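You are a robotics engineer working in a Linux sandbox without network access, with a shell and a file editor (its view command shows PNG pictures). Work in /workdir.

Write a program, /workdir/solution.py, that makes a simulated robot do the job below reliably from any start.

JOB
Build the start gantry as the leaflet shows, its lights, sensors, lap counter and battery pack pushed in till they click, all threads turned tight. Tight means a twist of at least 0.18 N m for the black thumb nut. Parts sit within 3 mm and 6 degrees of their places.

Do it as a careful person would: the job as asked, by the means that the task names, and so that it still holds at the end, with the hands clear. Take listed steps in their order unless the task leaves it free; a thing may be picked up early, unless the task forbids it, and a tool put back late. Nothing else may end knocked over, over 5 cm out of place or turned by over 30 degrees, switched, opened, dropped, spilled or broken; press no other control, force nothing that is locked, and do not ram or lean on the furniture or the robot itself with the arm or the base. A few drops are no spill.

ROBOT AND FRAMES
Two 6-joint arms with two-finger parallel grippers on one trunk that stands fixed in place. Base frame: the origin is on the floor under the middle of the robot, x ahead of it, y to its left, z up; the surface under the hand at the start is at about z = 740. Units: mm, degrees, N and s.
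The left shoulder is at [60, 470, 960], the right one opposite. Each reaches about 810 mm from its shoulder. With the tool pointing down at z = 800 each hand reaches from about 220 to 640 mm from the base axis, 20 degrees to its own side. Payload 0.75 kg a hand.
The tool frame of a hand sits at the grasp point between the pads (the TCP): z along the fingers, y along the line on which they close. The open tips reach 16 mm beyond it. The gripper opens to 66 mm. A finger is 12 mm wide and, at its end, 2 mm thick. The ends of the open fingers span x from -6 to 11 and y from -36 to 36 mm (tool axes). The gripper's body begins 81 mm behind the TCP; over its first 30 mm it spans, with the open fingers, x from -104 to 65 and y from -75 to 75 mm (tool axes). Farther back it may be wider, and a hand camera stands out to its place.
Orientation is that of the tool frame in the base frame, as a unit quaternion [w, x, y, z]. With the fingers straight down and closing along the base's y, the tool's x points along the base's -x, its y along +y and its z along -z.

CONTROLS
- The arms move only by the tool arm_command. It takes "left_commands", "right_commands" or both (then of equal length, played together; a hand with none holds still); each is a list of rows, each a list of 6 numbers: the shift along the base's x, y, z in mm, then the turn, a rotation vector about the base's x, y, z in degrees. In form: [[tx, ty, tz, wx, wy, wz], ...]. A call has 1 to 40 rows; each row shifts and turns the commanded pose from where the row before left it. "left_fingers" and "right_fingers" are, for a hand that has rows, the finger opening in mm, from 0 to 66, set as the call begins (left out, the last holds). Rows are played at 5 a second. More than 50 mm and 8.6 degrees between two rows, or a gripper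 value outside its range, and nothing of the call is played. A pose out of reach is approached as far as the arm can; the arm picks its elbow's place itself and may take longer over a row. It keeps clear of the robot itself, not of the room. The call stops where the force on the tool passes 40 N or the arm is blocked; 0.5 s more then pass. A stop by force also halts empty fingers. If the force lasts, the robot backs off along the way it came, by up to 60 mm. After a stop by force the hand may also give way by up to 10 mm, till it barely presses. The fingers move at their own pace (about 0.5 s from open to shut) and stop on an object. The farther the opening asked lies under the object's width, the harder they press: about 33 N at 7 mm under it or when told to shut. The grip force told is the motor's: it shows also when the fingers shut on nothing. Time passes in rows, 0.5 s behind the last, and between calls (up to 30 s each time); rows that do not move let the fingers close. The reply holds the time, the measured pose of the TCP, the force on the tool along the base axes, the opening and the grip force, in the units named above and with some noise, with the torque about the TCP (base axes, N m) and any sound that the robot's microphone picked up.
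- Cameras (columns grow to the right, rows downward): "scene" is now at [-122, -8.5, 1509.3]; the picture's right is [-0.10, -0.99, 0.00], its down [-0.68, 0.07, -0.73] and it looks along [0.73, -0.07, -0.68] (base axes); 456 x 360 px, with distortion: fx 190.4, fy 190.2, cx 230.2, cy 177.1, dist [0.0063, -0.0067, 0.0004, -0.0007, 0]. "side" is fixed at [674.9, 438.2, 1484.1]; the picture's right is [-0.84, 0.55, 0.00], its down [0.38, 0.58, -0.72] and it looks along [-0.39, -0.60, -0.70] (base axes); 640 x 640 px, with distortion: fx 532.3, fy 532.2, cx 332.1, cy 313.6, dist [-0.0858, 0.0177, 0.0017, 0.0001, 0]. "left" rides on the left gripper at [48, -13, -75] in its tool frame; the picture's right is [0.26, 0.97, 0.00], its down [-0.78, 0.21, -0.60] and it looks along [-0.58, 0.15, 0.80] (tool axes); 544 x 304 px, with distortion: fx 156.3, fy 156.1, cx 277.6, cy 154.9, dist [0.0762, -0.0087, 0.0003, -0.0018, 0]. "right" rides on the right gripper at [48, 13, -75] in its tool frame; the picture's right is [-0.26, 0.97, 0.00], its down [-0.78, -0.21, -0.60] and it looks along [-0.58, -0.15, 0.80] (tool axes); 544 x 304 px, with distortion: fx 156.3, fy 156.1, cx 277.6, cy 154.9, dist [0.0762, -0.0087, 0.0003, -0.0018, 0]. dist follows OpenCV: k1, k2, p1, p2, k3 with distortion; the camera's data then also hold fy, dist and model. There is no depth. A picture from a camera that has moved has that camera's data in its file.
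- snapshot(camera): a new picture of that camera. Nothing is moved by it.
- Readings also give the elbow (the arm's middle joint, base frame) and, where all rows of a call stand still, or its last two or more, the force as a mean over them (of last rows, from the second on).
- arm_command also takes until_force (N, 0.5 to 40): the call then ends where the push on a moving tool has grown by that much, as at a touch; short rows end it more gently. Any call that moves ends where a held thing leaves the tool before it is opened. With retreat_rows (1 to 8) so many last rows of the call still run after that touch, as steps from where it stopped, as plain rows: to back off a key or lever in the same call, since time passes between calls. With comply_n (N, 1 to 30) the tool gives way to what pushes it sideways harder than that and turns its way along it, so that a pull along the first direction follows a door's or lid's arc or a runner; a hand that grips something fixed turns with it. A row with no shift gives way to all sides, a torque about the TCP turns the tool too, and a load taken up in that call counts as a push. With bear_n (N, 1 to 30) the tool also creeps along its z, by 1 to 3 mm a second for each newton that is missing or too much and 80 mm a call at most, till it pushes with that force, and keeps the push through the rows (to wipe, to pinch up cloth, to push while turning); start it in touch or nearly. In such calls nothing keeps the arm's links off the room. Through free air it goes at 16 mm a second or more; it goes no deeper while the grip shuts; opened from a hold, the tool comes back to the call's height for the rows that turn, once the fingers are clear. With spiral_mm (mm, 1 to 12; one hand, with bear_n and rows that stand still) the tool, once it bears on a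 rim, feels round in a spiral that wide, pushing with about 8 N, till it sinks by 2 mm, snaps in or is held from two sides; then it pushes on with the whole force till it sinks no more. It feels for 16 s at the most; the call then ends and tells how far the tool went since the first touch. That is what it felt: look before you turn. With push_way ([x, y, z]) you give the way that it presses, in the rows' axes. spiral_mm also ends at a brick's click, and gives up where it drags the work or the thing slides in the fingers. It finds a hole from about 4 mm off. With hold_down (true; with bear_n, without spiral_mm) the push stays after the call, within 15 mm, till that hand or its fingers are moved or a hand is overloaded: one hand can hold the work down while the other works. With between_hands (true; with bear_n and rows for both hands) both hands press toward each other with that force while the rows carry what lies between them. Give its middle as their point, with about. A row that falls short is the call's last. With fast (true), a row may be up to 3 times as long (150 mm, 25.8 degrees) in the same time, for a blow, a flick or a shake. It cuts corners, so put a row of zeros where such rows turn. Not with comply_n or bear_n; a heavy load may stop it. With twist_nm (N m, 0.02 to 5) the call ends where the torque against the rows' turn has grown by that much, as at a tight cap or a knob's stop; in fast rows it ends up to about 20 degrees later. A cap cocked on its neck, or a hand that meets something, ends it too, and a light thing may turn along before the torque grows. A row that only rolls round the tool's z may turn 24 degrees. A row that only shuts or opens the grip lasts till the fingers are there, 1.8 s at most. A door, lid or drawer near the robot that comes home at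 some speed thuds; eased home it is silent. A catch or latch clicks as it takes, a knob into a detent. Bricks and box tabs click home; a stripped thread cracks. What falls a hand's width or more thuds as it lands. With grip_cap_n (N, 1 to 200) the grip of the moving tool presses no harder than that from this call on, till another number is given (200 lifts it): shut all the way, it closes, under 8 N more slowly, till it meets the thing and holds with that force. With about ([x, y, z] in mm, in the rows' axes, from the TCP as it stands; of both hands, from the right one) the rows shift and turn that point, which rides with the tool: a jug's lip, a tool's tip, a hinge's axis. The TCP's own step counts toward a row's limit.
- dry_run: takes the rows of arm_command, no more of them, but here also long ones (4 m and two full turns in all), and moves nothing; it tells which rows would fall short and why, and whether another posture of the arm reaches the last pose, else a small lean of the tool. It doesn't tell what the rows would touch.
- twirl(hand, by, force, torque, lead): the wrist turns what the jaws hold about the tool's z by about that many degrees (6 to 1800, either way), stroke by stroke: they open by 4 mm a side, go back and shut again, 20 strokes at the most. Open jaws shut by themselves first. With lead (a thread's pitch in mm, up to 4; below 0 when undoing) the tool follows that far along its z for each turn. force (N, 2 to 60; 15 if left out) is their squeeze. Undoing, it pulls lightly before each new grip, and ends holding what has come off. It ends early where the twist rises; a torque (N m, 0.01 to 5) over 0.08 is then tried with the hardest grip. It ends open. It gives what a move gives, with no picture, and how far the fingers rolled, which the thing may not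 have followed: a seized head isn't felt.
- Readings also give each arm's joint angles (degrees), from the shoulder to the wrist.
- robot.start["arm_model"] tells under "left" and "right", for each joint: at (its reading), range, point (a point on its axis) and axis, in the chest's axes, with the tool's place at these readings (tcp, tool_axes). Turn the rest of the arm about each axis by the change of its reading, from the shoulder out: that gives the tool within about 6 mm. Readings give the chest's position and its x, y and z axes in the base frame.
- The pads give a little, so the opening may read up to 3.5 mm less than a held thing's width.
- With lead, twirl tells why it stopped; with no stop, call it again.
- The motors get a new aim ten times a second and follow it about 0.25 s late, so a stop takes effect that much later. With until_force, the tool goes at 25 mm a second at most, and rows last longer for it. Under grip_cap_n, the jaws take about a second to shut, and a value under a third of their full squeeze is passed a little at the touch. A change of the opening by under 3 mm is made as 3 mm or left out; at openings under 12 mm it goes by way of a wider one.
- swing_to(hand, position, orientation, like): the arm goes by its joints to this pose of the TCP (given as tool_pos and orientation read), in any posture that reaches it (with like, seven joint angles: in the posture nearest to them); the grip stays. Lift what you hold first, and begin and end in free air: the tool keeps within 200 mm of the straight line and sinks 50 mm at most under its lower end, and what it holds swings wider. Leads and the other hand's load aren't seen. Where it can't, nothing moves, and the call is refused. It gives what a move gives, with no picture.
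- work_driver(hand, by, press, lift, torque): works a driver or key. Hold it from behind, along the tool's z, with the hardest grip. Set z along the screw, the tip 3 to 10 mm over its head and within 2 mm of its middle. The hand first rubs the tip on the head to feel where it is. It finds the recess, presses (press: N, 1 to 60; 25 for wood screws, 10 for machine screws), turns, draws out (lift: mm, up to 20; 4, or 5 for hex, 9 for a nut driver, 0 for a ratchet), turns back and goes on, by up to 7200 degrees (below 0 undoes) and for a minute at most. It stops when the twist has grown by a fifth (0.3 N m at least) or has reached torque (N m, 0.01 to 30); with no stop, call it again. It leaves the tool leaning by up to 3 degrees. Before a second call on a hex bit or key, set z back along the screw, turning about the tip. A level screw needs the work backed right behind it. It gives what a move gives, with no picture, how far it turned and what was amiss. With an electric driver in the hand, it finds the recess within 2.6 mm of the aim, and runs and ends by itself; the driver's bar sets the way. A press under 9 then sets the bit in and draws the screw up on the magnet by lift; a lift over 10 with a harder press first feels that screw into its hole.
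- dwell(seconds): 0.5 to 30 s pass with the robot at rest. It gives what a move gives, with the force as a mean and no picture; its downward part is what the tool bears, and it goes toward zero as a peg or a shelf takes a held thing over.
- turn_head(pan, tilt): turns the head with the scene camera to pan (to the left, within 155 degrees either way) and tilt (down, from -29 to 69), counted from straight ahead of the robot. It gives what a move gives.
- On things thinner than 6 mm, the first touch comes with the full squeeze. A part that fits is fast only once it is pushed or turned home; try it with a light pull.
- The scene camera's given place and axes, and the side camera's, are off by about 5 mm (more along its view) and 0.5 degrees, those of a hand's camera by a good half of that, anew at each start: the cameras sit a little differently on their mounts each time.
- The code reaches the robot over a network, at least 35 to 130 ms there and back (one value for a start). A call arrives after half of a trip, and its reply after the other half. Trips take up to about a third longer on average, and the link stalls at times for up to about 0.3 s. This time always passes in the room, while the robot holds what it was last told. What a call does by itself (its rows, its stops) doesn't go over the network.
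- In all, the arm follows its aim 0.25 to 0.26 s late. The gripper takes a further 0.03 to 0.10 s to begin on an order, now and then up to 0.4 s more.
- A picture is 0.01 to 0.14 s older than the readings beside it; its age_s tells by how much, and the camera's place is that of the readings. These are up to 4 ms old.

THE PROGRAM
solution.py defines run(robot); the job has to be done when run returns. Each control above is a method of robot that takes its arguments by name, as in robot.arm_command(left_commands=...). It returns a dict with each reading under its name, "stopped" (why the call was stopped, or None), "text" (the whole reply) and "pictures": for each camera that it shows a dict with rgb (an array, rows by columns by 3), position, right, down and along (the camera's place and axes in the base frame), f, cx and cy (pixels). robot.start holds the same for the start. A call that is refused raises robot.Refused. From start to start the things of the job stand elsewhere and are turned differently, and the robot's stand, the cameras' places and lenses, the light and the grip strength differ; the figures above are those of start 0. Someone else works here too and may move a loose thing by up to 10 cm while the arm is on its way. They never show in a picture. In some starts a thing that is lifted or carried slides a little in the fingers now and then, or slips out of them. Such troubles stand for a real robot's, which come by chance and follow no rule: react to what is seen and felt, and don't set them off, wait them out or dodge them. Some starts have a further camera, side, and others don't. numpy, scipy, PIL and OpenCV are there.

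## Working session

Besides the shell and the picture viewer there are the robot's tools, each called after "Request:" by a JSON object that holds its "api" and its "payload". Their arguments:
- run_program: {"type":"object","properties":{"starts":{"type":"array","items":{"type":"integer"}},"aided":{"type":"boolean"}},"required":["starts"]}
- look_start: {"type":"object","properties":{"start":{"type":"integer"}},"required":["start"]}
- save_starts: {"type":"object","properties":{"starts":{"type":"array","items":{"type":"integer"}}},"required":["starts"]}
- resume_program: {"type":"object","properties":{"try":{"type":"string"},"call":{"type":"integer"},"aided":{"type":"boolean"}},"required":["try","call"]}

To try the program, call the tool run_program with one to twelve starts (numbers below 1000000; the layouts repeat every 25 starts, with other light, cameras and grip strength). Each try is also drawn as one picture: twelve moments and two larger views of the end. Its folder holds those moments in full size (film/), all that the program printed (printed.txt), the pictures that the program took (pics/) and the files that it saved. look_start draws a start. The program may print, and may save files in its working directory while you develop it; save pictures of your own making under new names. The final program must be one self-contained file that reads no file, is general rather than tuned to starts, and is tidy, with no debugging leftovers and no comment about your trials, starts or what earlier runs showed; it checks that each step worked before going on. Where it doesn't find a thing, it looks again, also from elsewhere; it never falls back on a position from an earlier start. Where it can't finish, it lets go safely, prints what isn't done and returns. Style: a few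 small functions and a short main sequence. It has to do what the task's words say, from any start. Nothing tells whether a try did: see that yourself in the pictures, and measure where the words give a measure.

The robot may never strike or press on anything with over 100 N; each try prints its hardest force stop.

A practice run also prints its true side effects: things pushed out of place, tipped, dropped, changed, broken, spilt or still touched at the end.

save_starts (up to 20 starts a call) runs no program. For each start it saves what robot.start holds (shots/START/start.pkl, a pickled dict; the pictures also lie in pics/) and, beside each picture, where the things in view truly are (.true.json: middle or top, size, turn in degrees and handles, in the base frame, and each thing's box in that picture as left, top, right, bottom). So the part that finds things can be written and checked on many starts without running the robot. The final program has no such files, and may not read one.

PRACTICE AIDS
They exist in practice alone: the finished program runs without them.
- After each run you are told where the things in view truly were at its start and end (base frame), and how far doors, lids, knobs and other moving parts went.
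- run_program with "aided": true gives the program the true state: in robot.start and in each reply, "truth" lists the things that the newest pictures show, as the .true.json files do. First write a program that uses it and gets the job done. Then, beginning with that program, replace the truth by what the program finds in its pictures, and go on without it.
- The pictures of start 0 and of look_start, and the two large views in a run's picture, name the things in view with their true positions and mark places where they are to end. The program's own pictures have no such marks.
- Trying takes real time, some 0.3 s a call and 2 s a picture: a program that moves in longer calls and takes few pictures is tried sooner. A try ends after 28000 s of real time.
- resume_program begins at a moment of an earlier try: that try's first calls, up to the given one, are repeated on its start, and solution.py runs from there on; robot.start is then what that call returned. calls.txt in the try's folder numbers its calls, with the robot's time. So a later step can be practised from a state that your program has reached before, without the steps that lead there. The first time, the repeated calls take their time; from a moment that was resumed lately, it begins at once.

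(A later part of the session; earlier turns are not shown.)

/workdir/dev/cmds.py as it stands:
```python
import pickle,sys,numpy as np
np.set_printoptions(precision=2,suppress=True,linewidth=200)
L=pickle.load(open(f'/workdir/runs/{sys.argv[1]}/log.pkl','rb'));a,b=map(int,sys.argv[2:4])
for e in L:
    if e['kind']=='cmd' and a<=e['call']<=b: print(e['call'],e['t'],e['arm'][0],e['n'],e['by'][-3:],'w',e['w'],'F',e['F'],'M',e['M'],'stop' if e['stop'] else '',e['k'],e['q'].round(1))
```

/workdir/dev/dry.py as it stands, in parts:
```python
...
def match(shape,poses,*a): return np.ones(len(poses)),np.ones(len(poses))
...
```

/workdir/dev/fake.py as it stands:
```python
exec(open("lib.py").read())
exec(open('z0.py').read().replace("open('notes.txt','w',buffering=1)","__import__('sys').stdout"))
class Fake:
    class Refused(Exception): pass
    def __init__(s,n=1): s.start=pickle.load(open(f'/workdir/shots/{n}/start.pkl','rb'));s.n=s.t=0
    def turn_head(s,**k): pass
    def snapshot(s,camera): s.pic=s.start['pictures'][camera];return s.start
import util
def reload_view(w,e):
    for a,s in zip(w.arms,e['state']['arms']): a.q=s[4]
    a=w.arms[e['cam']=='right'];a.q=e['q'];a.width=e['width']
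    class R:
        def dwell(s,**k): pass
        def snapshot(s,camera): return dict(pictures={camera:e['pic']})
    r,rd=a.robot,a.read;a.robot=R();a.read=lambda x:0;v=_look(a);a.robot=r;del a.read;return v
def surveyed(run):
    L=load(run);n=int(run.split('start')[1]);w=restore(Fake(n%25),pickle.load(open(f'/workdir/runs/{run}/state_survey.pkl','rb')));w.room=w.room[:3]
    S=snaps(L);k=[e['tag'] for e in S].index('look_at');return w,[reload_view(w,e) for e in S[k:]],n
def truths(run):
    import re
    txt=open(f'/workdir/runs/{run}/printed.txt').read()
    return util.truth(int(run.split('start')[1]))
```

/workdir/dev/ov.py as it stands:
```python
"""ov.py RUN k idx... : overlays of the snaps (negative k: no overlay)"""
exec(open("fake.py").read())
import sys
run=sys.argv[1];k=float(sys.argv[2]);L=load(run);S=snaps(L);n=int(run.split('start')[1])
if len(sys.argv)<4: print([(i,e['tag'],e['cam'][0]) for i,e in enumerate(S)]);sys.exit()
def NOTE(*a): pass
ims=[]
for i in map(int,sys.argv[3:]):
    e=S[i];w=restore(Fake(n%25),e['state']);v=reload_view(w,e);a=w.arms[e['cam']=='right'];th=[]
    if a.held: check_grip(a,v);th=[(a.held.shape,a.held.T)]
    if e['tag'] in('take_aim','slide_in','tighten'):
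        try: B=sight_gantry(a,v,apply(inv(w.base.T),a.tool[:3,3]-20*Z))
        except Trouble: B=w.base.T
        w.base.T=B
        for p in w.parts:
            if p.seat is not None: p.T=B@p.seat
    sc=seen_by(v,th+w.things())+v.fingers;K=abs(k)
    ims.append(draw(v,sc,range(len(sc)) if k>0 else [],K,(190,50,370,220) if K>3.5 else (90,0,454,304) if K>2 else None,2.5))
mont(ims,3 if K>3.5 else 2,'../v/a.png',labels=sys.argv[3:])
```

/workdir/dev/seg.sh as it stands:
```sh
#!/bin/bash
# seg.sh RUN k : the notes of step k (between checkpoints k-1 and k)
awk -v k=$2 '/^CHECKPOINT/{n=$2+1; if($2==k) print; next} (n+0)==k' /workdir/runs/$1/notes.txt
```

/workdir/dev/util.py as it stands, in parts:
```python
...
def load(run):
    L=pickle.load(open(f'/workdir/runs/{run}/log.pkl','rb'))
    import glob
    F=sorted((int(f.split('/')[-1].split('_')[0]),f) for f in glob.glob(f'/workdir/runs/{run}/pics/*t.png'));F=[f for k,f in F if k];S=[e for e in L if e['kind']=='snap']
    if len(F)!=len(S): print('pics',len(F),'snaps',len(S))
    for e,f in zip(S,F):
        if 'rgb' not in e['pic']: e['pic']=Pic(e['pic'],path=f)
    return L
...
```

View /workdir/v/a.png

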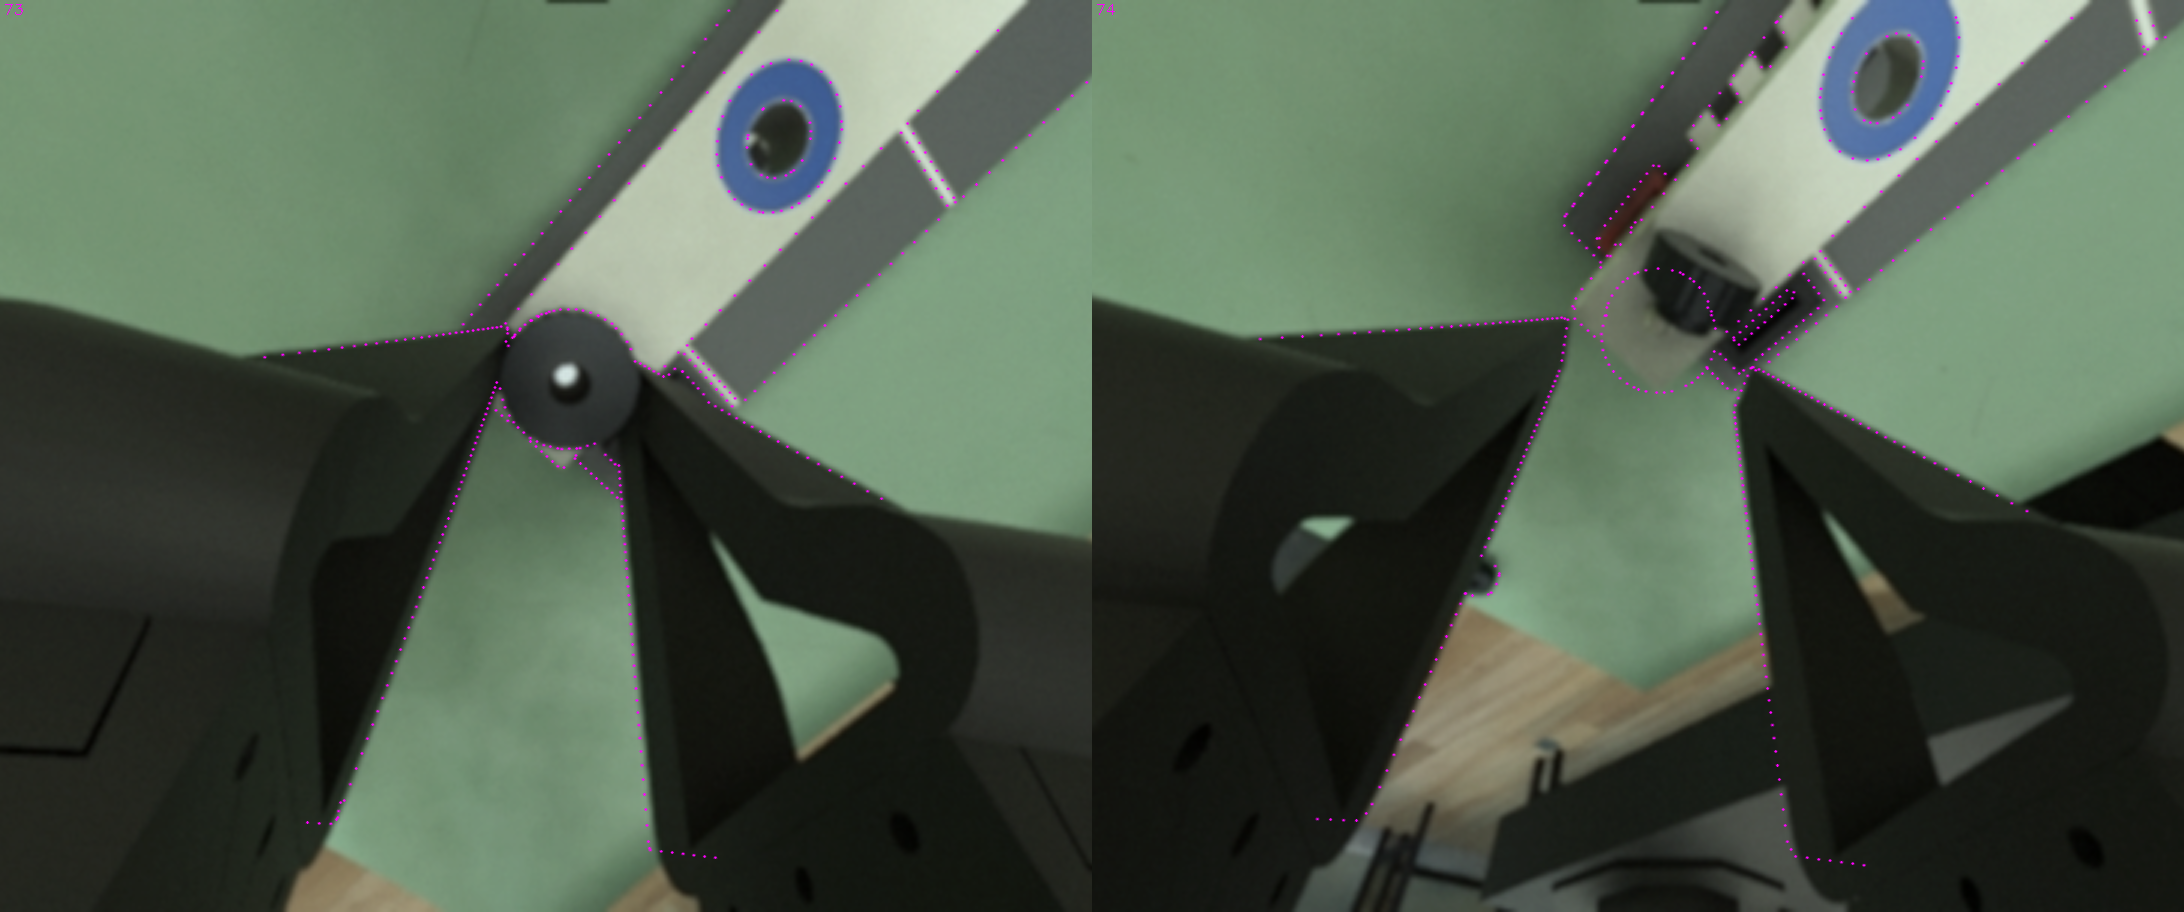

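```bash
cd /workdir/dev; for r in 100 103 104; do for k in 4 5; do echo "== $r $k"; ./seg.sh 022_start$r $k | grep -E "^pick|probe|wiggled|  aim|first stroke|turned|tighten|stopped|step|\|\||\*\*" | cut -c1-130 | awk '/turned/{n++; if(n>2){l=$0; c++; next}} {if(c){print "   ..."c" x", l; c=0} print}'; done; done
```

```text
== 100 4
pick thumb nut left lean 30.01 0.77 0.96 [-0.2, -1.9, -0.6, 0.1, -0.0, 1.2]
  aim [-0.6, 0.9, 28.9] 28.96 [0.3, 0.2, 0.1] [-8.3, 11.3, -0.3]
  aim [-0.4, 0.4, 7.1] 7.08 [-0.1, 0.1, 0.3] [-1.6, 2.3, 1.8]
  probe [-0.3, -0.7, 0.4, 0.2, -0.3, -0.2] [5.5, -6.6, 6.4]
  aim [0.4, -0.7, -2.0] -1.93 [0.2, -0.1, -0.2] [4.7, -6.7, 5.5]
  first stroke 7
  turned 0.03 24.80 [9.1, -9.3, -3.3] [-2.1, 2.0, -0.1, 0.3, 0.2, 0.1]
tighten left 20.00 13
  turned 0.04 24.80 [-11.6, 9.4, -2.9] [0.8, 2.1, 0.1, -0.0, 0.2, 0.4]
   ...23 x   turned -0.27 24.30 [-11.8, 9.3, 0.6] [0.8, 4.3, 2.5, -0.6, 0.4, 1.8]
      || stopped in row 12 (left hand): the held thing left the tool; the commanded pose is now the measured one
  stopped 0.02 0.00 [10.0, -7.0, 1.5]
  step -0.00 0.00 [-13.6, 16.6, 1.3]
  step 0.08 0.00 [-13.5, 16.0, 0.6]
  step 0.04 0.00 [-13.4, 15.4, 0.5]
  step 0.03 0.00 [-12.4, 15.0, 0.4]
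      || stopped in row 4 (left hand): the torque grew by the amount asked; the commanded pose is now the measured one
  stopped 0.08 24.80 [-11.2, 11.2, -2.2]
  step -0.25 24.90 [13.0, -13.3, 0.9]
  step -0.21 24.90 [12.2, -13.2, -0.6]
  step -0.12 24.80 [11.9, -14.3, -1.4]
  step -0.06 24.40 [12.2, -13.4, -0.5]
  step -0.15 24.30 [12.0, -14.2, -1.4]
  step -0.25 24.30 [12.2, -12.7, -1.6]
  step -0.37 24.30 [10.4, -12.3, -2.0]
== 100 5
pick thumb nut right lean 30.01 0.75 0.84 [0.4, -0.5, 0.3, 0.0, -0.1, -0.7]
  aim [3.9, 4.2, 28.7] 28.82 [-0.4, 0.7, -0.0] [7.2, 4.1, -1.9]
  aim [0.8, -0.8, 6.2] 6.26 [-0.1, 0.0, -0.1] [0.0, 0.9, 3.9]
  probe [-0.2, 1.0, 1.8, -0.2, 0.2, 0.2] [1.0, 1.1, 2.7]
  aim [-0.6, 0.4, -2.2] -2.16 [-0.1, -0.2, -0.0] [1.1, 0.6, 4.0]
  first stroke 18
  turned -0.01 24.80 [-14.6, -8.0, -2.4] [1.1, 0.7, -0.7, 0.1, 0.3, 0.2]
tighten right 0.00 38
  turned -0.05 24.90 [5.2, 2.2, -3.7] [0.8, 1.4, 0.1, -0.2, -0.1, 0.5]
   ...6 x   turned -0.05 24.40 [4.2, 2.2, 0.0] [0.7, 1.4, -0.3, -0.0, -0.1, 0.5]
      || stopped in row 18 (right hand): the torque grew by the amount asked; the commanded pose is now the measured one
  stopped 0.21 24.30 [-1.4, -0.7, 0.0]
  step -0.25 24.30 [9.8, 4.2, -0.2]
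  step -0.27 24.30 [5.2, 3.5, 0.1]
== 103 4
pick thumb nut left lean 29.99 0.72 0.96 [0.0, -0.9, -1.0, 0.0, 0.1, 1.9]
  aim [0.4, -0.4, 28.2] 28.30 [-0.0, 0.6, 0.5] [-10.4, 12.0, -1.3]
  aim [-0.2, -0.8, 7.8] 7.88 [-0.2, 0.1, 0.2] [2.1, -2.2, 2.2]
  probe [0.0, -0.8, 2.0, 0.1, -0.3, -0.3] [1.3, -0.8, 2.3]
  aim [0.2, -0.6, -1.0] -0.90 [0.0, -0.4, -0.1] [1.3, -1.4, 2.7]
  first stroke 7
  turned 0.03 24.80 [9.1, -8.8, -2.3] [-0.9, -0.1, -0.2, 0.2, -0.1, 0.3]
tighten left 20.00 13
  turned 0.01 24.60 [-13.2, 8.8, -0.6] [0.6, 2.0, 0.2, -0.1, -0.0, 0.2]
   ...22 x   turned 0.03 24.30 [-13.4, 8.0, -4.4] [-1.2, 3.2, 0.3, 0.3, 0.1, 0.1]
      || stopped in row 13 (left hand): the torque grew by the amount asked; the commanded pose is now the measured one
  stopped 0.07 24.20 [11.9, -7.0, 4.6]
  step -0.33 24.30 [-17.0, 11.2, 3.4]
== 103 5
pick thumb nut left lean 0.11 0.82 0.84 [0.3, -1.6, -1.6, -0.1, -0.0, 0.6]
pick thumb nut right lean 14.81 0.78 0.85 [0.1, -0.7, -1.6, -0.2, -0.0, 0.8]
  aim [-1.6, 0.5, 24.7] 24.95 [-1.4, -1.6, -0.6] [-13.6, -5.5, -1.8]
  aim [-0.2, -0.7, 6.3] 6.37 [0.1, 0.2, -0.1] [19.2, 7.4, -0.6]
  probe [0.7, 0.6, 0.2, 0.1, -0.2, 0.1] [15.4, 6.4, -2.3]
  aim [0.7, 0.1, -3.3] -2.89 [-1.8, -2.6, -0.0] [14.6, 6.4, -1.7]
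  first stroke 14
  turned 0.00 24.30 [7.9, 3.2, -0.9] [-0.1, -1.3, -2.5, 0.2, 0.1, -0.4]
tighten right 0.00 38
  turned -0.04 24.50 [8.2, 5.0, -1.8] [-0.6, 0.1, 0.1, 0.0, -0.2, 0.2]
   ...7 x   turned -0.09 19.80 [16.2, 11.9, -1.3] [-4.5, 13.5, -5.8, 0.8, -0.5, 1.6]
      || stopped in row 15 (right hand): the held thing left the tool; the commanded pose is now the measured one
  stopped -0.01 0.00 [2.6, 1.5, 1.0]
  step -0.03 0.00 [-2.7, 2.6, -5.3]
  step -0.03 0.00 [15.2, 13.8, -1.2]
  step -0.06 0.00 [-9.5, -1.4, -0.9]
  step -0.01 0.00 [-8.7, -0.9, -0.1]
  step -0.06 0.00 [11.5, 10.9, 3.7]
  step 0.01 0.00 [-11.1, -1.8, -0.2]
  step 0.01 0.00 [-9.0, -0.5, -0.3]
  step 0.00 0.00 [-6.8, -0.9, 0.2]
  step -0.01 0.00 [-1.7, 3.4, -1.0]
  step 0.00 0.00 [12.5, 11.0, -0.5]
  step 0.01 0.00 [3.5, 5.8, 5.6]
  step -0.01 0.00 [-8.5, -0.3, 2.3]
  step -0.00 0.00 [-9.2, -1.5, 1.6]
  step 0.00 0.00 [4.4, 6.0, 0.9]
  step 0.01 0.00 [5.3, 8.3, 5.7]
  step -0.01 0.00 [-9.2, -1.0, -0.1]
   ...1 x   turned -0.10 24.50 [11.7, 6.0, -0.2] [-0.3, 0.8, -0.2, -0.0, -0.2, 1.0]
      || stopped in row 4 (right hand): the torque grew by the amount asked; the commanded pose is now the measured one
  stopped 0.35 24.60 [-7.3, -3.0, -2.4]
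  step -0.15 24.30 [-11.7, -5.7, -1.3]
  step -0.24 24.20 [7.1, 2.5, -4.5]
  step -0.37 24.30 [10.6, 5.0, -2.5]
== 104 4
pick thumb nut left lean 14.87 0.85 0.96 [-0.1, -1.0, -1.3, -0.2, 0.1, 0.3]
  aim [-2.3, 2.0, 22.5] 22.95 [3.0, 1.6, 0.0] [3.2, -2.2, -4.4]
  aim [-1.2, -0.0, 7.1] 7.18 [0.8, 0.3, 0.1] [1.0, 0.1, 2.7]
  probe [-0.2, -0.5, 1.1, -0.1, -0.0, -0.1] [3.0, -3.0, 5.7]
  aim [-0.6, -0.3, -2.5] -2.26 [1.5, 1.0, -0.1] [1.6, -0.2, 6.0]
  first stroke 15
  turned 0.04 24.30 [-1.9, 1.4, 0.6] [-0.4, 0.4, -0.8, -0.2, -0.3, 0.0]
tighten left 0.00 38
  turned -0.04 24.70 [11.4, -13.3, -0.5] [-0.9, 0.0, 0.9, -0.2, 0.1, -0.0]
   ...6 x   turned -0.05 23.90 [5.8, -6.7, -0.3] [-2.4, 0.1, -5.3, -0.3, 0.4, 0.3]
      || stopped in row 3 (left hand): the held thing left the tool; the commanded pose is now the measured one
** TROUBLE stopped in row 3 (left hand): the held thing left the tool; the commanded pose is now the measured one
tighten left 0.00 38
   ...4 x   turned -0.34 24.70 [4.1, -5.4, -0.9] [0.9, 1.0, -1.7, -0.3, -0.2, 2.7]
      || stopped in row 27 (left hand): the held thing left the tool; the commanded pose is now the measured one
  stopped 0.06 0.00 [-1.7, 2.6, -0.3]
  step 0.05 0.00 [-6.4, 4.3, -2.8]
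  step -0.02 0.00 [8.7, -13.2, -5.1]
  step -0.02 0.00 [12.0, -17.6, -2.4]
  step 0.03 0.00 [1.9, -7.4, -5.7]
  step 0.04 0.00 [1.6, -7.6, -5.8]
  step 0.02 0.00 [10.2, -15.9, -2.2]
  step -0.02 0.00 [5.3, -10.7, 5.7]
  step -0.04 0.00 [5.6, -10.9, 5.8]
  step -0.00 0.00 [7.0, -11.9, 1.6]
  step 0.03 0.00 [4.9, -9.9, -5.1]
  step 0.01 0.00 [6.6, -11.4, -2.7]
  step -0.02 0.00 [9.6, -13.8, -1.1]
  step -0.02 0.00 [4.1, -9.0, 0.7]
  step -0.00 0.00 [1.1, -5.4, 5.0]
  step -0.01 0.00 [5.0, -9.4, 0.7]
  step -0.02 0.00 [7.0, -11.6, 2.4]
   ...1 x   turned -0.43 24.30 [9.0, -10.0, 0.2] [3.3, 2.6, 0.1, -0.1, -0.2, 3.0]
      || stopped in row 4 (left hand): the torque grew by the amount asked; the commanded pose is now the measured one
  stopped 0.14 24.70 [4.6, -4.9, 1.4]
  step -0.13 24.70 [12.0, -11.3, -2.0]
  step -0.39 24.70 [-3.6, 3.3, 0.2]
== 104 5
pick thumb nut left lean 14.79 0.88 0.98 [0.2, -1.4, -1.1, -0.2, -0.2, 0.0]
pick thumb nut right lean 14.78 0.78 0.93 [-1.5, 0.1, -1.0, -0.2, 0.1, -0.7]
  aim [-1.3, -1.6, 24.9] 25.25 [-0.3, 2.4, 0.3] [1.7, 0.5, 3.3]
  aim [-0.9, -0.2, 6.8] 6.84 [-0.1, 0.1, -0.1] [1.2, -0.3, 3.0]
  probe [0.2, 0.5, 0.6, 0.2, -0.1, -0.1] [0.9, 0.6, 5.5]
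  aim [-0.5, 0.8, -2.0] -1.76 [-0.2, 1.7, -0.1] [0.1, -0.8, 7.2]
  first stroke 25
  turned -0.02 24.30 [14.8, 8.4, -3.5] [-0.9, 0.5, -0.8, -0.2, 0.2, 0.7]
tighten right 0.00 38
  turned 0.02 24.30 [8.9, 5.7, -3.7] [-0.4, -0.7, -1.3, 0.4, -0.2, 0.5]
   ...7 x   turned -0.32 23.90 [5.8, 7.4, -6.3] [-3.0, 7.8, 2.6, 0.6, -0.2, 3.6]
      || stopped in row 12 (right hand): the held thing left the tool; the commanded pose is now the measured one
  stopped 0.03 0.00 [1.3, 1.0, 0.5]
  step -0.07 0.00 [-8.0, -0.5, 0.2]
  step -0.01 0.00 [-3.4, 4.2, 4.3]
  step -0.11 0.00 [-1.8, 5.1, 3.5]
  step -0.11 0.00 [-1.5, 5.3, 3.4]
  step -0.05 0.00 [-2.5, 5.7, 4.4]
  step -0.02 0.00 [-3.9, 3.5, 0.8]
  step -0.01 0.00 [-6.5, 0.9, 1.7]
  step -0.03 0.00 [2.1, 6.9, 5.4]
  step -0.04 0.00 [0.2, 6.5, 3.6]
  step -0.02 0.00 [-6.4, 0.3, 2.3]
  step -0.01 0.00 [1.2, 6.9, 4.2]
  step -0.01 0.00 [-1.7, 4.7, 3.9]
  step -0.02 0.00 [-1.4, 4.8, 4.0]
  step 0.00 0.00 [-2.0, 4.6, 2.7]
  step 0.01 0.00 [-0.7, 5.1, 3.9]
  step 0.02 0.00 [-2.5, 5.0, 3.2]
   ...1 x   turned -0.13 24.30 [1.5, 1.1, -5.1] [-0.9, -0.3, 0.6, -0.2, -0.0, 1.0]
      || stopped in row 4 (right hand): the torque grew by the amount asked; the commanded pose is now the measured one
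  stopped 0.31 24.30 [0.4, 0.9, -1.1]
  step -0.48 24.30 [-0.2, -2.0, 5.9]
```

```bash
cd /workdir/dev; python ov.py 022_start101 3 112 121
```

```text
(no output)
```

View /workdir/v/a.png

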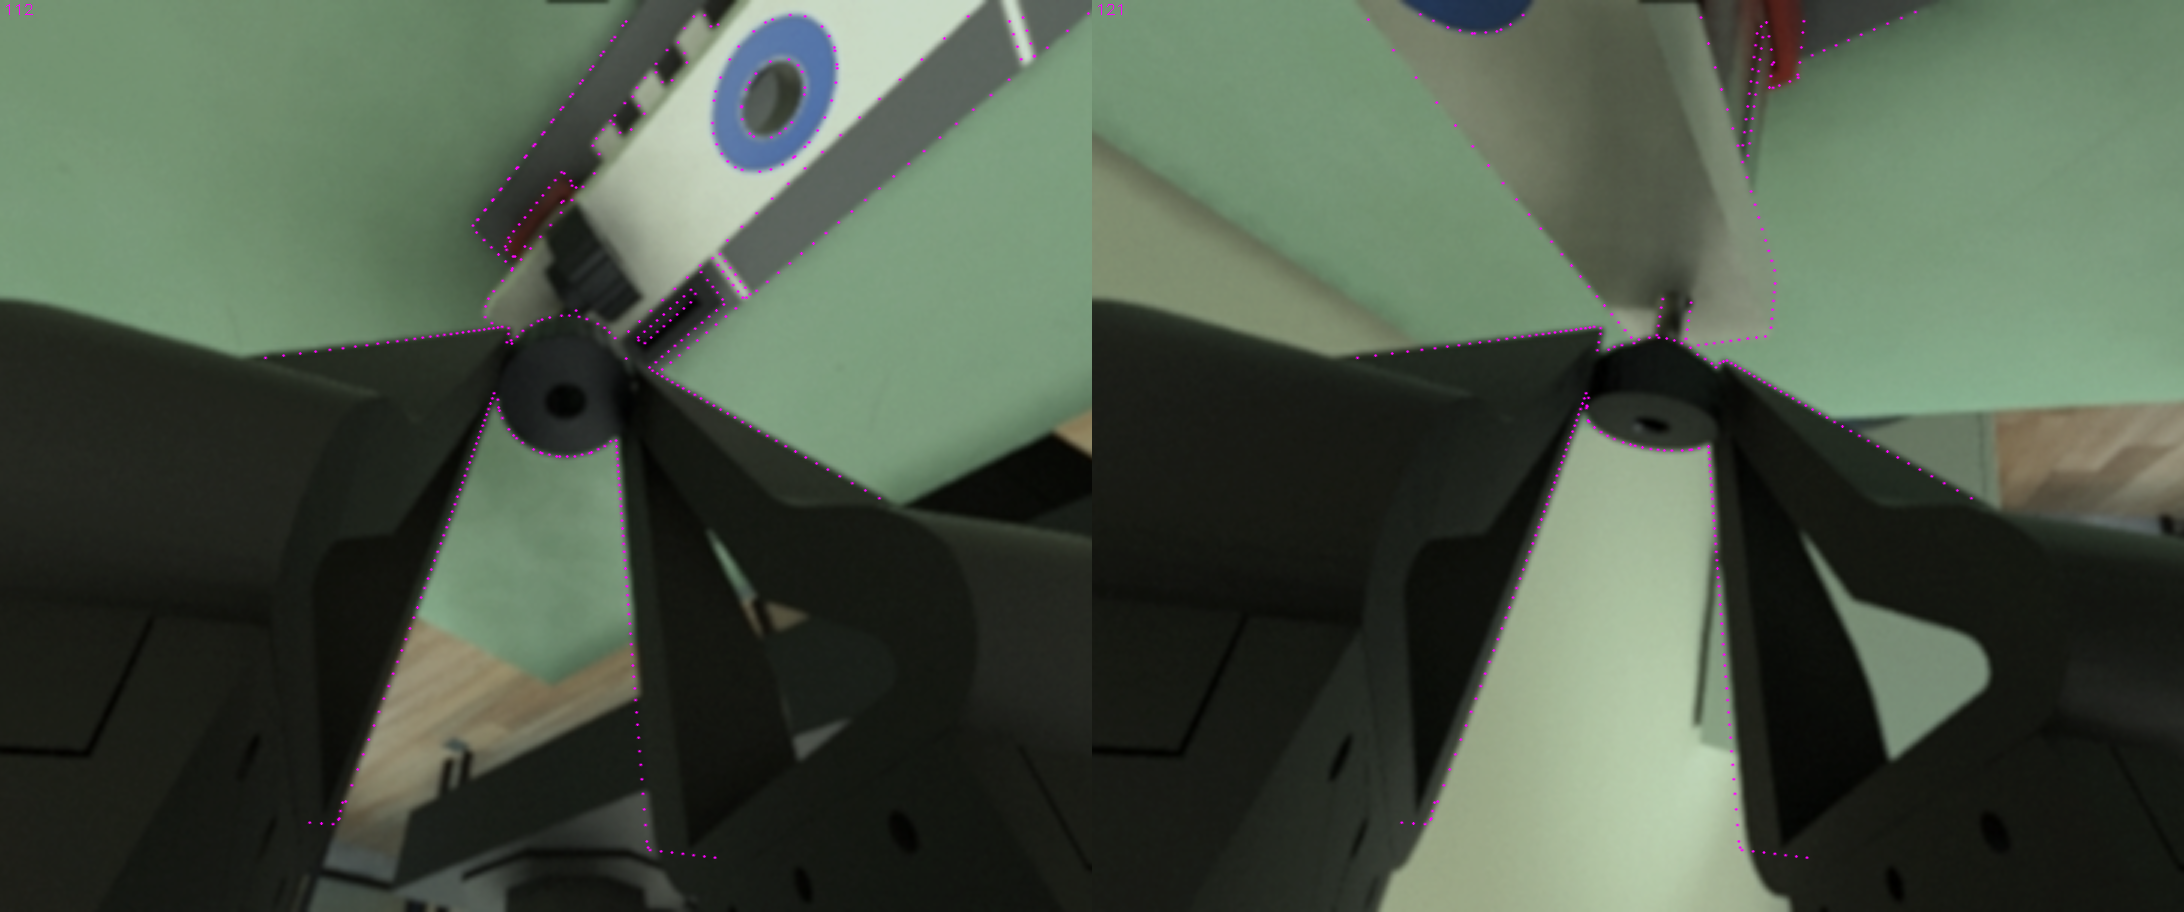

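```bash
cd /workdir/dev; grep -h "^pick" ../runs/022_*/notes.txt | python -c "
import sys,re,collections,numpy as np
d=collections.defaultdict(list)
for l in sys.stdin:
    n=re.match(r'pick (.*?) (left|right) lean',l).group(1);d[n].append(eval(l[l.index('['):]))
for n,v in d.items(): v=np.array(v);print(n,len(v),v.mean(0).round(1)[:3],v.std(0).round(1)[:3])
"; cat ov.py; python - <<'E'
import json,glob
f=sorted(glob.glob('/workdir/shots/*/pics/*scene.true.json'))[0]
d=json.load(open(f));d=d if isinstance(d,list) else list(d.values())[0]
for t in d: print({k:v for k,v in t.items() if k!='box'})
E
```

```text
post 12 [-0.9  0.8 -1.7] [0.8 1.5 0.5]
beam 4 [ 0.  -0.1 -0.7] [0.6 0.6 1.1]
thumb nut 10 [ 0.1 -0.8 -1.2] [0.6 0.7 0.7]
lane sensor 6 [ 0.2 -0.2 -0.4] [0.5 0.6 1. ]
red light 3 [ 1.  -0.3 -0.2] [0.9 0.5 0.9]
yellow light 3 [ 0.3 -0.1  0.2] [0.5 0.3 1. ]
green light 3 [ 0.8  0.3 -0.1] [0.2 0.2 0.6]
lap counter 6 [ 0.1 -0.9 -0.8] [1.2 1.5 0.8]
battery pack 5 [ 0.2  0.4 -1.2] [1.6 0.8 1.1]
"""ov.py RUN k idx... : overlays of the snaps (negative k: no overlay)"""
exec(open("fake.py").read())
import sys
run=sys.argv[1];k=float(sys.argv[2]);L=load(run);S=snaps(L);n=int(run.split('start')[1])
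if len(sys.argv)<4: print([(i,e['tag'],e['cam'][0]) for i,e in enumerate(S)]);sys.exit()
def NOTE(*a): pass
ims=[]
for i in map(int,sys.argv[3:]):
    e=S[i];w=restore(Fake(n%25),e['state']);v=reload_view(w,e);a=w.arms[e['cam']=='right'];th=[]
    if a.held: check_grip(a,v);th=[(a.held.shape,a.held.T)]
    if e['tag'] in('take_aim','slide_in','tighten'):
        try: B=sight_gantry(a,v,apply(inv(w.base.T),a.tool[:3,3]-20*Z))
        except Trouble: B=w.base.T
        w.base.T=B
        for p in w.parts:
            if p.seat is not None: p.T=B@p.seat
    sc=seen_by(v,th+w.things())+v.fingers;K=abs(k)
    ims.append(draw(v,sc,range(len(sc)) if k>0 else [],K,(190,50,370,220) if K>3.5 else (90,0,454,304) if K>2 else None,2.5))
mont(ims,3 if K>3.5 else 2,'../v/a.png',labels=sys.argv[3:])Traceback (most recent call last):
  File "<stdin>", line 4, in <module>
TypeError: 'float' object is not iterable
```

```bash
cd /workdir/dev; grep -hE "^  left|feed" ../runs/022_*/notes.txt | cut -c1-100 | head -60; for r in 100 103 104; do grep -h CHECKPOINT ../runs/022_start$r/notes.txt | awk '{printf "%s:%d ", $2,$6}'; echo; done; ./seg.sh 022_start100 12 | grep -vE "settle|then|gantry" | tail -32 | cut -c1-130
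```

```text
  feed 6.60 [1.1, 1.1, 0.4, 0.1, -0.4, 0.1] [-6.7, 8.9, 1.0]
  feed -2.00 [1.3, 0.9, 2.4, 0.1, -0.2, 0.0] [-2.7, 4.6, 1.8]
  left 0.86 [-0.0, -0.0, -5.0, 0.2, -0.0, 0.1]
  feed 6.60 [-0.1, 0.5, 1.1, -0.3, 0.0, -0.0] [-0.7, -0.1, 2.8]
  feed -2.00 [-0.0, 0.1, 1.3, -0.1, -0.0, 0.1] [0.9, -0.1, 2.7]
  left 0.84 [-0.0, -0.6, -3.6, -1.3, 0.0, 0.1]
  feed 13 [-0.4, -0.4, -2.4, -0.1, 0.4, -0.0] [1.2, 0.4, 1.7]
  feed 6 [-0.0, -0.0, 0.8, 0.1, 0.0, 0.1] [0.5, -0.3, 1.7]
  feed -2 [0.5, 1.0, 2.6, 0.3, -0.1, 0.1] [4.9, 1.7, 8.7]
  left 0.95 [-0.1, -0.0, -0.0, -0.0, 0.5, 0.0]
  feed 6.60 [1.4, -1.0, 7.7, -0.0, -0.5, 0.1] [-0.8, 0.8, 14.1]
  feed -2.00 [0.9, -0.3, 0.9, 0.0, 0.1, 0.2] [1.9, -0.6, 2.1]
  left 0.80 [-0.6, -0.3, -2.2, -0.0, -0.2, -0.2]
  feed 6.60 [-0.9, 0.8, 0.3, 0.0, -0.2, -0.1] [1.6, 0.5, 3.4]
  feed -2.00 [-0.9, 0.8, -0.2, 0.0, -0.2, 0.0] [2.0, 0.4, 3.1]
  left 0.85 [0.6, -0.1, -4.6, -0.2, -1.3, -0.1]
  feed 13 [-3.3, -1.6, -3.8, -0.6, 0.9, 0.0] [-7.6, -8.3, -1.3]
  feed 6 [-1.5, 0.3, -0.4, -0.0, 0.3, 0.1] [-0.8, -0.1, 0.6]
  feed -2 [-0.6, 1.0, 2.6, 0.2, 0.0, 0.1] [-0.6, 0.5, 3.6]
  left 0.94 [-0.2, 0.0, 0.1, 0.2, 0.8, -0.0]
  feed 6.60 [-0.7, -1.0, -1.9, 0.1, -0.1, -0.2] [-1.6, 1.4, 1.0]
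  feed -2.00 [-0.6, -1.1, -0.5, 0.2, 0.1, -0.3] [-4.2, 3.2, 2.8]
  left 0.85 [0.0, 0.0, -4.8, 0.2, -0.1, -0.2]
  feed 6.60 [-0.8, 0.4, 0.8, 0.0, 0.1, 0.3] [0.6, 0.5, 2.1]
  feed -2.00 [-0.2, 0.6, 0.6, 0.0, 0.1, 0.2] [0.7, -0.4, 2.2]
  left 0.85 [-0.4, 0.4, -3.7, 0.1, -0.7, 0.2]
  feed 13 [-2.0, -0.2, -5.4, -0.3, 0.3, 0.5] [5.9, 3.9, -0.2]
  feed 6 [-0.7, 0.7, 0.4, 0.0, -0.1, 0.4] [0.9, 1.2, 1.4]
  feed -2 [-0.7, 0.6, 2.5, 0.2, -0.1, 0.1] [2.4, 1.6, 4.4]
  left 0.93 [-0.3, -0.0, 0.0, 0.0, 1.1, 0.0]
  feed 6.60 [-0.3, -0.3, -1.5, 0.2, -0.3, -0.1] [2.2, -3.4, 2.1]
  feed -2.00 [-0.6, -0.6, 0.8, -0.0, -0.3, -0.1] [1.5, -1.0, 2.1]
  left 0.74 [-0.4, 0.1, -3.3, 0.4, -0.6, -0.2]
  feed 6.60 [1.1, 0.9, 7.2, 0.2, -0.7, 0.0] [-2.8, -0.8, 16.4]
  feed -2.00 [2.5, -0.2, 3.4, 0.3, -0.5, -0.1] [0.6, 1.2, 6.5]
  left 0.91 [-0.3, -0.1, -4.6, -0.3, -0.9, 0.3]
  feed 13 [-0.8, 0.4, -0.5, -0.0, 0.3, 0.0] [1.6, 1.9, 1.1]
  feed 6 [-0.5, 0.5, -0.8, -0.0, 0.3, 0.0] [2.0, 0.4, 1.7]
  feed -2 [0.0, 1.4, 2.8, 0.3, 0.0, 0.1] [3.2, 2.5, 9.4]
  left 0.93 [-0.0, 0.1, 0.4, 0.3, 0.3, -0.0]
0:182 1:263 2:380 3:443 4:861 5:1133 6:1193 7:1253 8:1315 9:1378 10:1442 11:1590 12:1713 
0:191 1:279 2:399 3:464 4:856 5:1246 6:1327 7:1389 8:1455 9:1535 10:1593 11:1731 12:1799 
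0:174 1:257 2:382 3:444 4:883 5:1273 6:1342 7:1400 8:1465 9:1562 10:1626 11:1760 12:1868 
 # 117 call 759 t 1608.70
pick battery pack right lean 0.10 0.65 0.77 [0.7, -0.3, -1.4, 0.2, 0.1, 0.7]
  miss [3.6, 0.0, 1.2, -0.1, -0.8, 0.4]
  width 25.30 26.50
plan battery pack 7.56 right 26.30 [287.0, -92.0, 748.8]
 # 118 call 770 t 1644.60
  grip [0.73, 0.39] [0.1, 0.1, -0.4, 0.1, 1.5, 0.2]
  down [-2.1, 1.3, 0.3, 0.3, 0.1, -0.0]
plan battery pack 4.29 right 26.50 None
 # 119 call 780 t 1660.40
pick battery pack right lean 44.42 0.74 0.39 [-2.7, 1.7, -0.2, -0.3, -0.5, -0.8]
  miss [1.5, -0.1, -1.4, -0.0, -0.2, -0.4]
  width 25.30 26.50
plan battery pack 1.28 right 26.30 None
 # 120 call 790 t 1684.90
  grip [0.48, 0.3] [-1.1, 0.1, 0.7, 0.2, -0.6, 0.1]
  aim [-2.2, -0.7, 40.2] 40.46 [0.6, 0.6, -0.2] [0.7, 0.3, 1.2]
 # 121 call 794 t 1692.00
  grip [0.53, 0.51] [0.1, -0.0, -0.0, 0.2, -0.1, -0.0]
  aim [0.5, -1.0, 19.4] 19.53 [0.2, 0.4, -0.1] [-2.8, -3.1, 3.1]
  probe [0.7, 0.5, 2.2, -0.1, -0.4, -0.1] [-9.5, -4.6, 11.0]
 # 122 call 799 t 1700.80
  grip [0.55, 0.38] [0.1, 0.0, -0.1, 0.1, -0.1, 0.1]
  aim [0.9, 0.7, 11.9] 11.93 [-0.0, -0.4, 0.0] [-10.0, -4.4, 10.1]
  home [3.7, 0.7, 11.1, 0.4, -1.4, -0.1] [-18.3, -10.0, 26.7]
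  push 6 [4.9, 0.8, 10.7, 0.5, -1.7, -0.4] [-17.7, -10.7, 30.0]
  push 11 [5.4, 0.8, 10.2, 0.7, -1.7, -0.5] [-13.2, -9.0, 34.0]
** no click
 # 123 call 805 t 1708.00
  grip [0.61, 0.04] [0.9, -0.0, -1.7, 0.1, -9.1, -0.3]
  aim [1.2, 1.0, 13.1] 14.32 [0.5, 7.4, -0.3] [-6.2, -3.4, 5.0]
CHECKPOINT 12 call 808 t 1713.60 cpu 155
```

```bash
cd /workdir/dev; ./seg.sh 022_start104 4 | grep -E "^ #|turned|TROUBLE|gantry" | cut -c1-120 | sed -n 8,48p; python cmds.py 022_start104 352 368 | cut -c1-190
```

```text
  turned 0.04 24.30 [-1.9, 1.4, 0.6] [-0.4, 0.4, -0.8, -0.2, -0.3, 0.0]
 # 51 call 254 t 525.10
  gantry 0.85 [-0.9, -0.3, 0.1, -0.2, -0.3, 0.1]
  turned -0.04 24.70 [11.4, -13.3, -0.5] [-0.9, 0.0, 0.9, -0.2, 0.1, -0.0]
 # 52 call 261 t 548.20
  gantry 0.84 [-0.5, -0.3, 0.6, -0.1, -0.6, -0.1]
  turned -0.03 24.30 [10.0, -11.5, -2.6] [-0.7, 0.6, -0.8, -0.2, 0.1, 0.2]
 # 53 call 268 t 576.40
  gantry 0.86 [1.1, -0.7, 0.5, 0.1, -0.0, -0.3]
  turned -0.04 24.30 [8.6, -9.5, -2.3] [0.3, 0.9, -1.5, -0.2, 0.3, 0.2]
 # 54 call 275 t 598.70
  gantry 0.90 [-0.5, 0.9, 0.2, -0.2, -0.2, 0.2]
  turned -0.07 24.70 [10.5, -11.6, 0.9] [-1.3, 0.3, 0.3, -0.3, 0.0, -0.0]
 # 55 call 282 t 623.80
  gantry 0.88 [-0.4, -0.4, 0.4, -0.3, -0.3, -0.0]
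  turned -0.07 24.70 [12.5, -12.9, -1.3] [-0.4, 0.8, -3.1, -0.4, 0.0, -0.0]
 # 56 call 289 t 648.00
  gantry 0.84 [0.2, -0.9, 1.0, 0.2, -0.2, -0.1]
  turned -0.04 24.30 [7.5, -7.6, -4.6] [-0.5, 0.9, -4.2, -0.3, 0.3, 0.4]
 # 57 call 296 t 674.90
  gantry 0.86 [-0.3, 1.1, 0.3, -0.3, -0.3, 0.1]
  turned -0.05 23.90 [5.8, -6.7, -0.3] [-2.4, 0.1, -5.3, -0.3, 0.4, 0.3]
 # 58 call 303 t 699.20
  gantry 0.74 [1.9, -3.4, 1.9, 1.4, 0.7, -0.3]
** TROUBLE stopped in row 3 (left hand): the held thing left the tool; the commanded pose is now the measured one
 # 59 call 311 t 708.90
  gantry 0.87 [-2.7, 2.2, 1.3, 0.3, -0.7, 0.2]
  turned -0.21 24.70 [10.6, -10.8, -0.3] [0.5, 0.5, 0.4, -0.1, 0.1, 1.4]
 # 60 call 318 t 731.70
  gantry 0.88 [0.7, 0.2, 1.1, 0.3, -0.3, 0.0]
  turned -0.23 24.70 [6.1, -5.6, -4.1] [2.3, 1.5, -1.1, -0.2, -0.1, 1.9]
 # 61 call 325 t 753.90
  gantry 0.86 [0.0, -0.4, 1.2, 0.2, -0.3, 0.0]
  turned -0.32 24.70 [6.9, -7.6, -3.2] [0.7, 1.0, -1.2, -0.3, 0.1, 2.1]
 # 62 call 332 t 781.90
  gantry 0.86 [-0.2, 0.1, 0.9, 0.3, -0.3, -0.2]
  turned -0.34 24.70 [4.1, -5.4, -0.9] [0.9, 1.0, -1.7, -0.3, -0.2, 2.7]
 # 63 call 339 t 807.60
  gantry 0.86 [0.2, 0.0, 1.0, 0.3, -0.3, -0.1]
 # 64 call 363 t 846.20
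  gantry 0.90 [-3.2, 2.8, 1.4, 0.3, -0.4, 0.5]
352 829.2 l 2 ['twist', 'follow', 'play'] w 0.0 F [  7.  -11.9   1.6] M [0.08 0.09 0.  ]  {} [ 47.   47.3  53.5  -2.3  77.8 -68.3]
353 830.2 l 2 ['twist', 'follow', 'play'] w 0.0 F [ 4.9 -9.9 -5.1] M [-0.24 -0.12 -0.03]  {} [ 47.   47.3  53.5  -2.3  77.9 -72.1]
354 831.1 l 2 ['twist', 'follow', 'play'] w 0.0 F [  6.6 -11.4  -2.7] M [-0.03  0.17 -0.01]  {} [ 47.1  47.2  53.5  -2.4  77.9 -75.8]
355 832.2 l 2 ['twist', 'follow', 'play'] w 0.0 F [  9.6 -13.8  -1.1] M [0.1  0.17 0.02]  {} [ 47.1  47.1  53.7  -2.3  77.9 -79.9]
356 833.2 l 2 ['twist', 'follow', 'play'] w 0.0 F [ 4.1 -9.   0.7] M [0.14 0.07 0.02]  {} [ 47.1  47.   53.9  -2.2  77.7 -83.6]
357 834.1 l 2 ['twist', 'follow', 'play'] w 0.0 F [ 1.1 -5.4  5. ] M [0.05 0.16 0.  ]  {} [ 47.1  47.1  53.9  -2.2  77.7 -87. ]
358 835.1 l 2 ['twist', 'follow', 'play'] w 0.0 F [ 5.  -9.4  0.7] M [-0.08  0.03  0.01]  {} [ 47.1  47.   54.   -2.3  77.6 -91.1]
359 836.0 l 2 ['twist', 'follow', 'play'] w 0.0 F [  7.  -11.6   2.4] M [-0.06  0.03  0.02]  {} [ 47.1  47.   54.   -2.3  77.6 -94.9]
360 837.4 l 3 ['install', 'tighten', 'fingers'] w 36.9 F [ 5.5 -5.9 -0.2] M [-0.07  0.02 -0.02]  {'left_fingers': 37.0} [ 45.5  47.   54.3  -2.8  77.7 -94.9]
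361 845.2 l 36 ['tighten', 'follow', 'play'] w 36.9 F [ 5.2 -5.7 -2.6] M [-0.02 -0.12  0.  ]  {} [ 45.2  46.2  55.9  -2.6  77.1 159.5]
364 847.6 l 2 ['glide', 'follow', 'play'] w 36.9 F [ 11.3 -10.3  -0.3] M [0.13 0.23 0.01]  {} [ 45.3  45.2  57.6  -2.7  76.1 160.2]
365 849.2 l 4 ['install', 'tighten', 'fingers'] w 24.7 F [ 10.5 -10.1  -0.4] M [ 0.12  0.17 -0.03]  {'left_fingers': 0.0} [ 45.3  45.2  57.7  -2.8  76.1 160.2]
366 861.6 l 39 ['twist', 'follow', 'play'] w 24.3 F [  9.  -10.    0.2] M [ 0.13 -0.06  0.43]  {'twist_nm': 0.15} [  45.3   45.6   56.8   -2.9   76.3 -114.3]
367 863.1 l 3 ['install', 'tighten', 'fingers'] w 37.6 F [ 11.4 -10.5  -1. ] M [0.17 0.06 0.03]  {'left_fingers': 37.0} [  45.6   45.5   57.    -2.8   76.3 -116.8]
368 871.5 l 39 ['tighten', 'follow', 'play'] w 37.6 F [ 1.1 -0.1 -3.4] M [-0.14 -0.21 -0.05]  {} [ 45.3  44.9  58.4  -2.8  75.8 159.8]
```

```bash
cd /workdir/dev; cat > tr.py <<'E'
import pickle,sys
L=pickle.load(open(f'/workdir/runs/{sys.argv[1]}/log.pkl','rb'));S=[e for e in L if e['kind']=='snap']
for i in range(int(sys.argv[3]),int(sys.argv[4])+1):
    t=S[i]['truth'] or [];t=t if isinstance(t,list) else t.get('things',t)
    print(i,S[i]['tag'],[{k:v for k,v in x.items() if k not in('box','name','handles')} for x in t if any(s in x['name'] for s in sys.argv[2].split(','))])
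E
python tr.py 022_start104 nut 49 66 | cut -c1-330
```

```text
49 take_aim [{'centre': [300.0, 253.0, 747.0], 'size': [26.0, 26.0, 15.0], 'yaw': 134.0, 'tilt': 0, 'foot_top_z': [740.0, 755.0]}, {'centre': [460.0, 86.0, 864.0], 'size': [26.0, 26.0, 15.0], 'yaw': 127.0, 'tilt': 3, 'foot_top_z': [856.0, 873.0]}]
50 take_aim [{'centre': [300.0, 253.0, 747.0], 'size': [26.0, 26.0, 15.0], 'yaw': 134.0, 'tilt': 0, 'foot_top_z': [740.0, 755.0]}, {'centre': [461.0, 85.0, 855.0], 'size': [26.0, 26.0, 15.0], 'yaw': 128.0, 'tilt': 0, 'foot_top_z': [848.0, 863.0]}]
51 tighten [{'centre': [300.0, 253.0, 747.0], 'size': [26.0, 26.0, 15.0], 'yaw': 134.0, 'tilt': 0, 'foot_top_z': [740.0, 755.0]}, {'centre': [460.0, 85.0, 855.0], 'size': [26.0, 26.0, 15.0], 'yaw': 24.0, 'tilt': 0, 'foot_top_z': [848.0, 863.0]}]
52 tighten [{'centre': [300.0, 253.0, 747.0], 'size': [26.0, 26.0, 15.0], 'yaw': 134.0, 'tilt': 0, 'foot_top_z': [740.0, 755.0]}, {'centre': [460.0, 85.0, 854.0], 'size': [26.0, 26.0, 15.0], 'yaw': 106.0, 'tilt': 0, 'foot_top_z': [847.0, 862.0]}]
53 tighten [{'centre': [300.0, 253.0, 747.0], 'size': [26.0, 26.0, 15.0], 'yaw': 134.0, 'tilt': 0, 'foot_top_z': [740.0, 755.0]}, {'centre': [460.0, 85.0, 854.0], 'size': [26.0, 26.0, 15.0], 'yaw': -171.0, 'tilt': 0, 'foot_top_z': [846.0, 861.0]}]
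54 tighten [{'centre': [300.0, 253.0, 747.0], 'size': [26.0, 26.0, 15.0], 'yaw': 134.0, 'tilt': 0, 'foot_top_z': [740.0, 755.0]}, {'centre': [460.0, 85.0, 853.0], 'size': [26.0, 26.0, 15.0], 'yaw': -86.0, 'tilt': 0, 'foot_top_z': [845.0, 860.0]}]
55 tighten [{'centre': [300.0, 253.0, 747.0], 'size': [26.0, 26.0, 15.0], 'yaw': 134.0, 'tilt': 0, 'foot_top_z': [740.0, 755.0]}, {'centre': [460.0, 85.0, 852.0], 'size': [26.0, 26.0, 15.0], 'yaw': -2.0, 'tilt': 0, 'foot_top_z': [845.0, 860.0]}]
56 tighten [{'centre': [300.0, 253.0, 747.0], 'size': [26.0, 26.0, 15.0], 'yaw': 134.0, 'tilt': 0, 'foot_top_z': [740.0, 755.0]}, {'centre': [460.0, 85.0, 851.0], 'size': [26.0, 26.0, 15.0], 'yaw': 81.0, 'tilt': 0, 'foot_top_z': [844.0, 859.0]}]
57 tighten [{'centre': [300.0, 253.0, 747.0], 'size': [26.0, 26.0, 15.0], 'yaw': 134.0, 'tilt': 0, 'foot_top_z': [740.0, 755.0]}, {'centre': [460.0, 85.0, 851.0], 'size': [26.0, 26.0, 15.0], 'yaw': 163.0, 'tilt': 0, 'foot_top_z': [843.0, 858.0]}]
58 tighten [{'centre': [300.0, 253.0, 747.0], 'size': [26.0, 26.0, 15.0], 'yaw': 134.0, 'tilt': 0, 'foot_top_z': [740.0, 755.0]}, {'centre': [463.0, 83.0, 850.0], 'size': [26.0, 26.0, 15.0], 'yaw': -112.0, 'tilt': 2, 'foot_top_z': [842.0, 858.0]}]
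59 tighten [{'centre': [300.0, 253.0, 747.0], 'size': [26.0, 26.0, 15.0], 'yaw': 134.0, 'tilt': 0, 'foot_top_z': [740.0, 755.0]}, {'centre': [460.0, 85.0, 850.0], 'size': [26.0, 26.0, 15.0], 'yaw': -112.0, 'tilt': 0, 'foot_top_z': [842.0, 857.0]}]
60 tighten [{'centre': [300.0, 253.0, 747.0], 'size': [26.0, 26.0, 15.0], 'yaw': 134.0, 'tilt': 0, 'foot_top_z': [740.0, 755.0]}, {'centre': [460.0, 85.0, 849.0], 'size': [26.0, 26.0, 15.0], 'yaw': 91.0, 'tilt': 0, 'foot_top_z': [842.0, 857.0]}]
61 tighten [{'centre': [300.0, 253.0, 747.0], 'size': [26.0, 26.0, 15.0], 'yaw': 134.0, 'tilt': 0, 'foot_top_z': [740.0, 755.0]}, {'centre': [460.0, 85.0, 849.0], 'size': [26.0, 26.0, 15.0], 'yaw': 89.0, 'tilt': 0, 'foot_top_z': [842.0, 857.0]}]
62 tighten [{'centre': [300.0, 253.0, 747.0], 'size': [26.0, 26.0, 15.0], 'yaw': 134.0, 'tilt': 0, 'foot_top_z': [740.0, 755.0]}, {'centre': [460.0, 85.0, 849.0], 'size': [26.0, 26.0, 15.0], 'yaw': 85.0, 'tilt': 0, 'foot_top_z': [842.0, 857.0]}]
63 tighten [{'centre': [300.0, 253.0, 747.0], 'size': [26.0, 26.0, 15.0], 'yaw': 134.0, 'tilt': 0, 'foot_top_z': [740.0, 755.0]}, {'centre': [460.0, 85.0, 849.0], 'size': [26.0, 26.0, 15.0], 'yaw': 83.0, 'tilt': 0, 'foot_top_z': [842.0, 857.0]}]
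64 tighten [{'centre': [300.0, 253.0, 747.0], 'size': [26.0, 26.0, 15.0], 'yaw': 134.0, 'tilt': 0, 'foot_top_z': [740.0, 755.0]}, {'centre': [457.0, 88.0, 849.0], 'size': [26.0, 26.0, 15.0], 'yaw': 82.0, 'tilt': 0, 'foot_top_z': [842.0, 857.0]}]
65 tighten [{'centre': [300.0, 253.0, 747.0], 'size': [26.0, 26.0, 15.0], 'yaw': 134.0, 'tilt': 0, 'foot_top_z': [740.0, 755.0]}, {'centre': [457.0, 88.0, 849.0], 'size': [26.0, 26.0, 15.0], 'yaw': 80.0, 'tilt': 0, 'foot_top_z': [842.0, 857.0]}]
66 pick [{'centre': [300.0, 253.0, 747.0], 'size': [26.0, 26.0, 15.0], 'yaw': 134.0, 'tilt': 0, 'foot_top_z': [740.0, 755.0]}, {'centre': [457.0, 88.0, 849.0], 'size': [26.0, 26.0, 15.0], 'yaw': 79.0, 'tilt': 0, 'foot_top_z': [842.0, 857.0]}]
```

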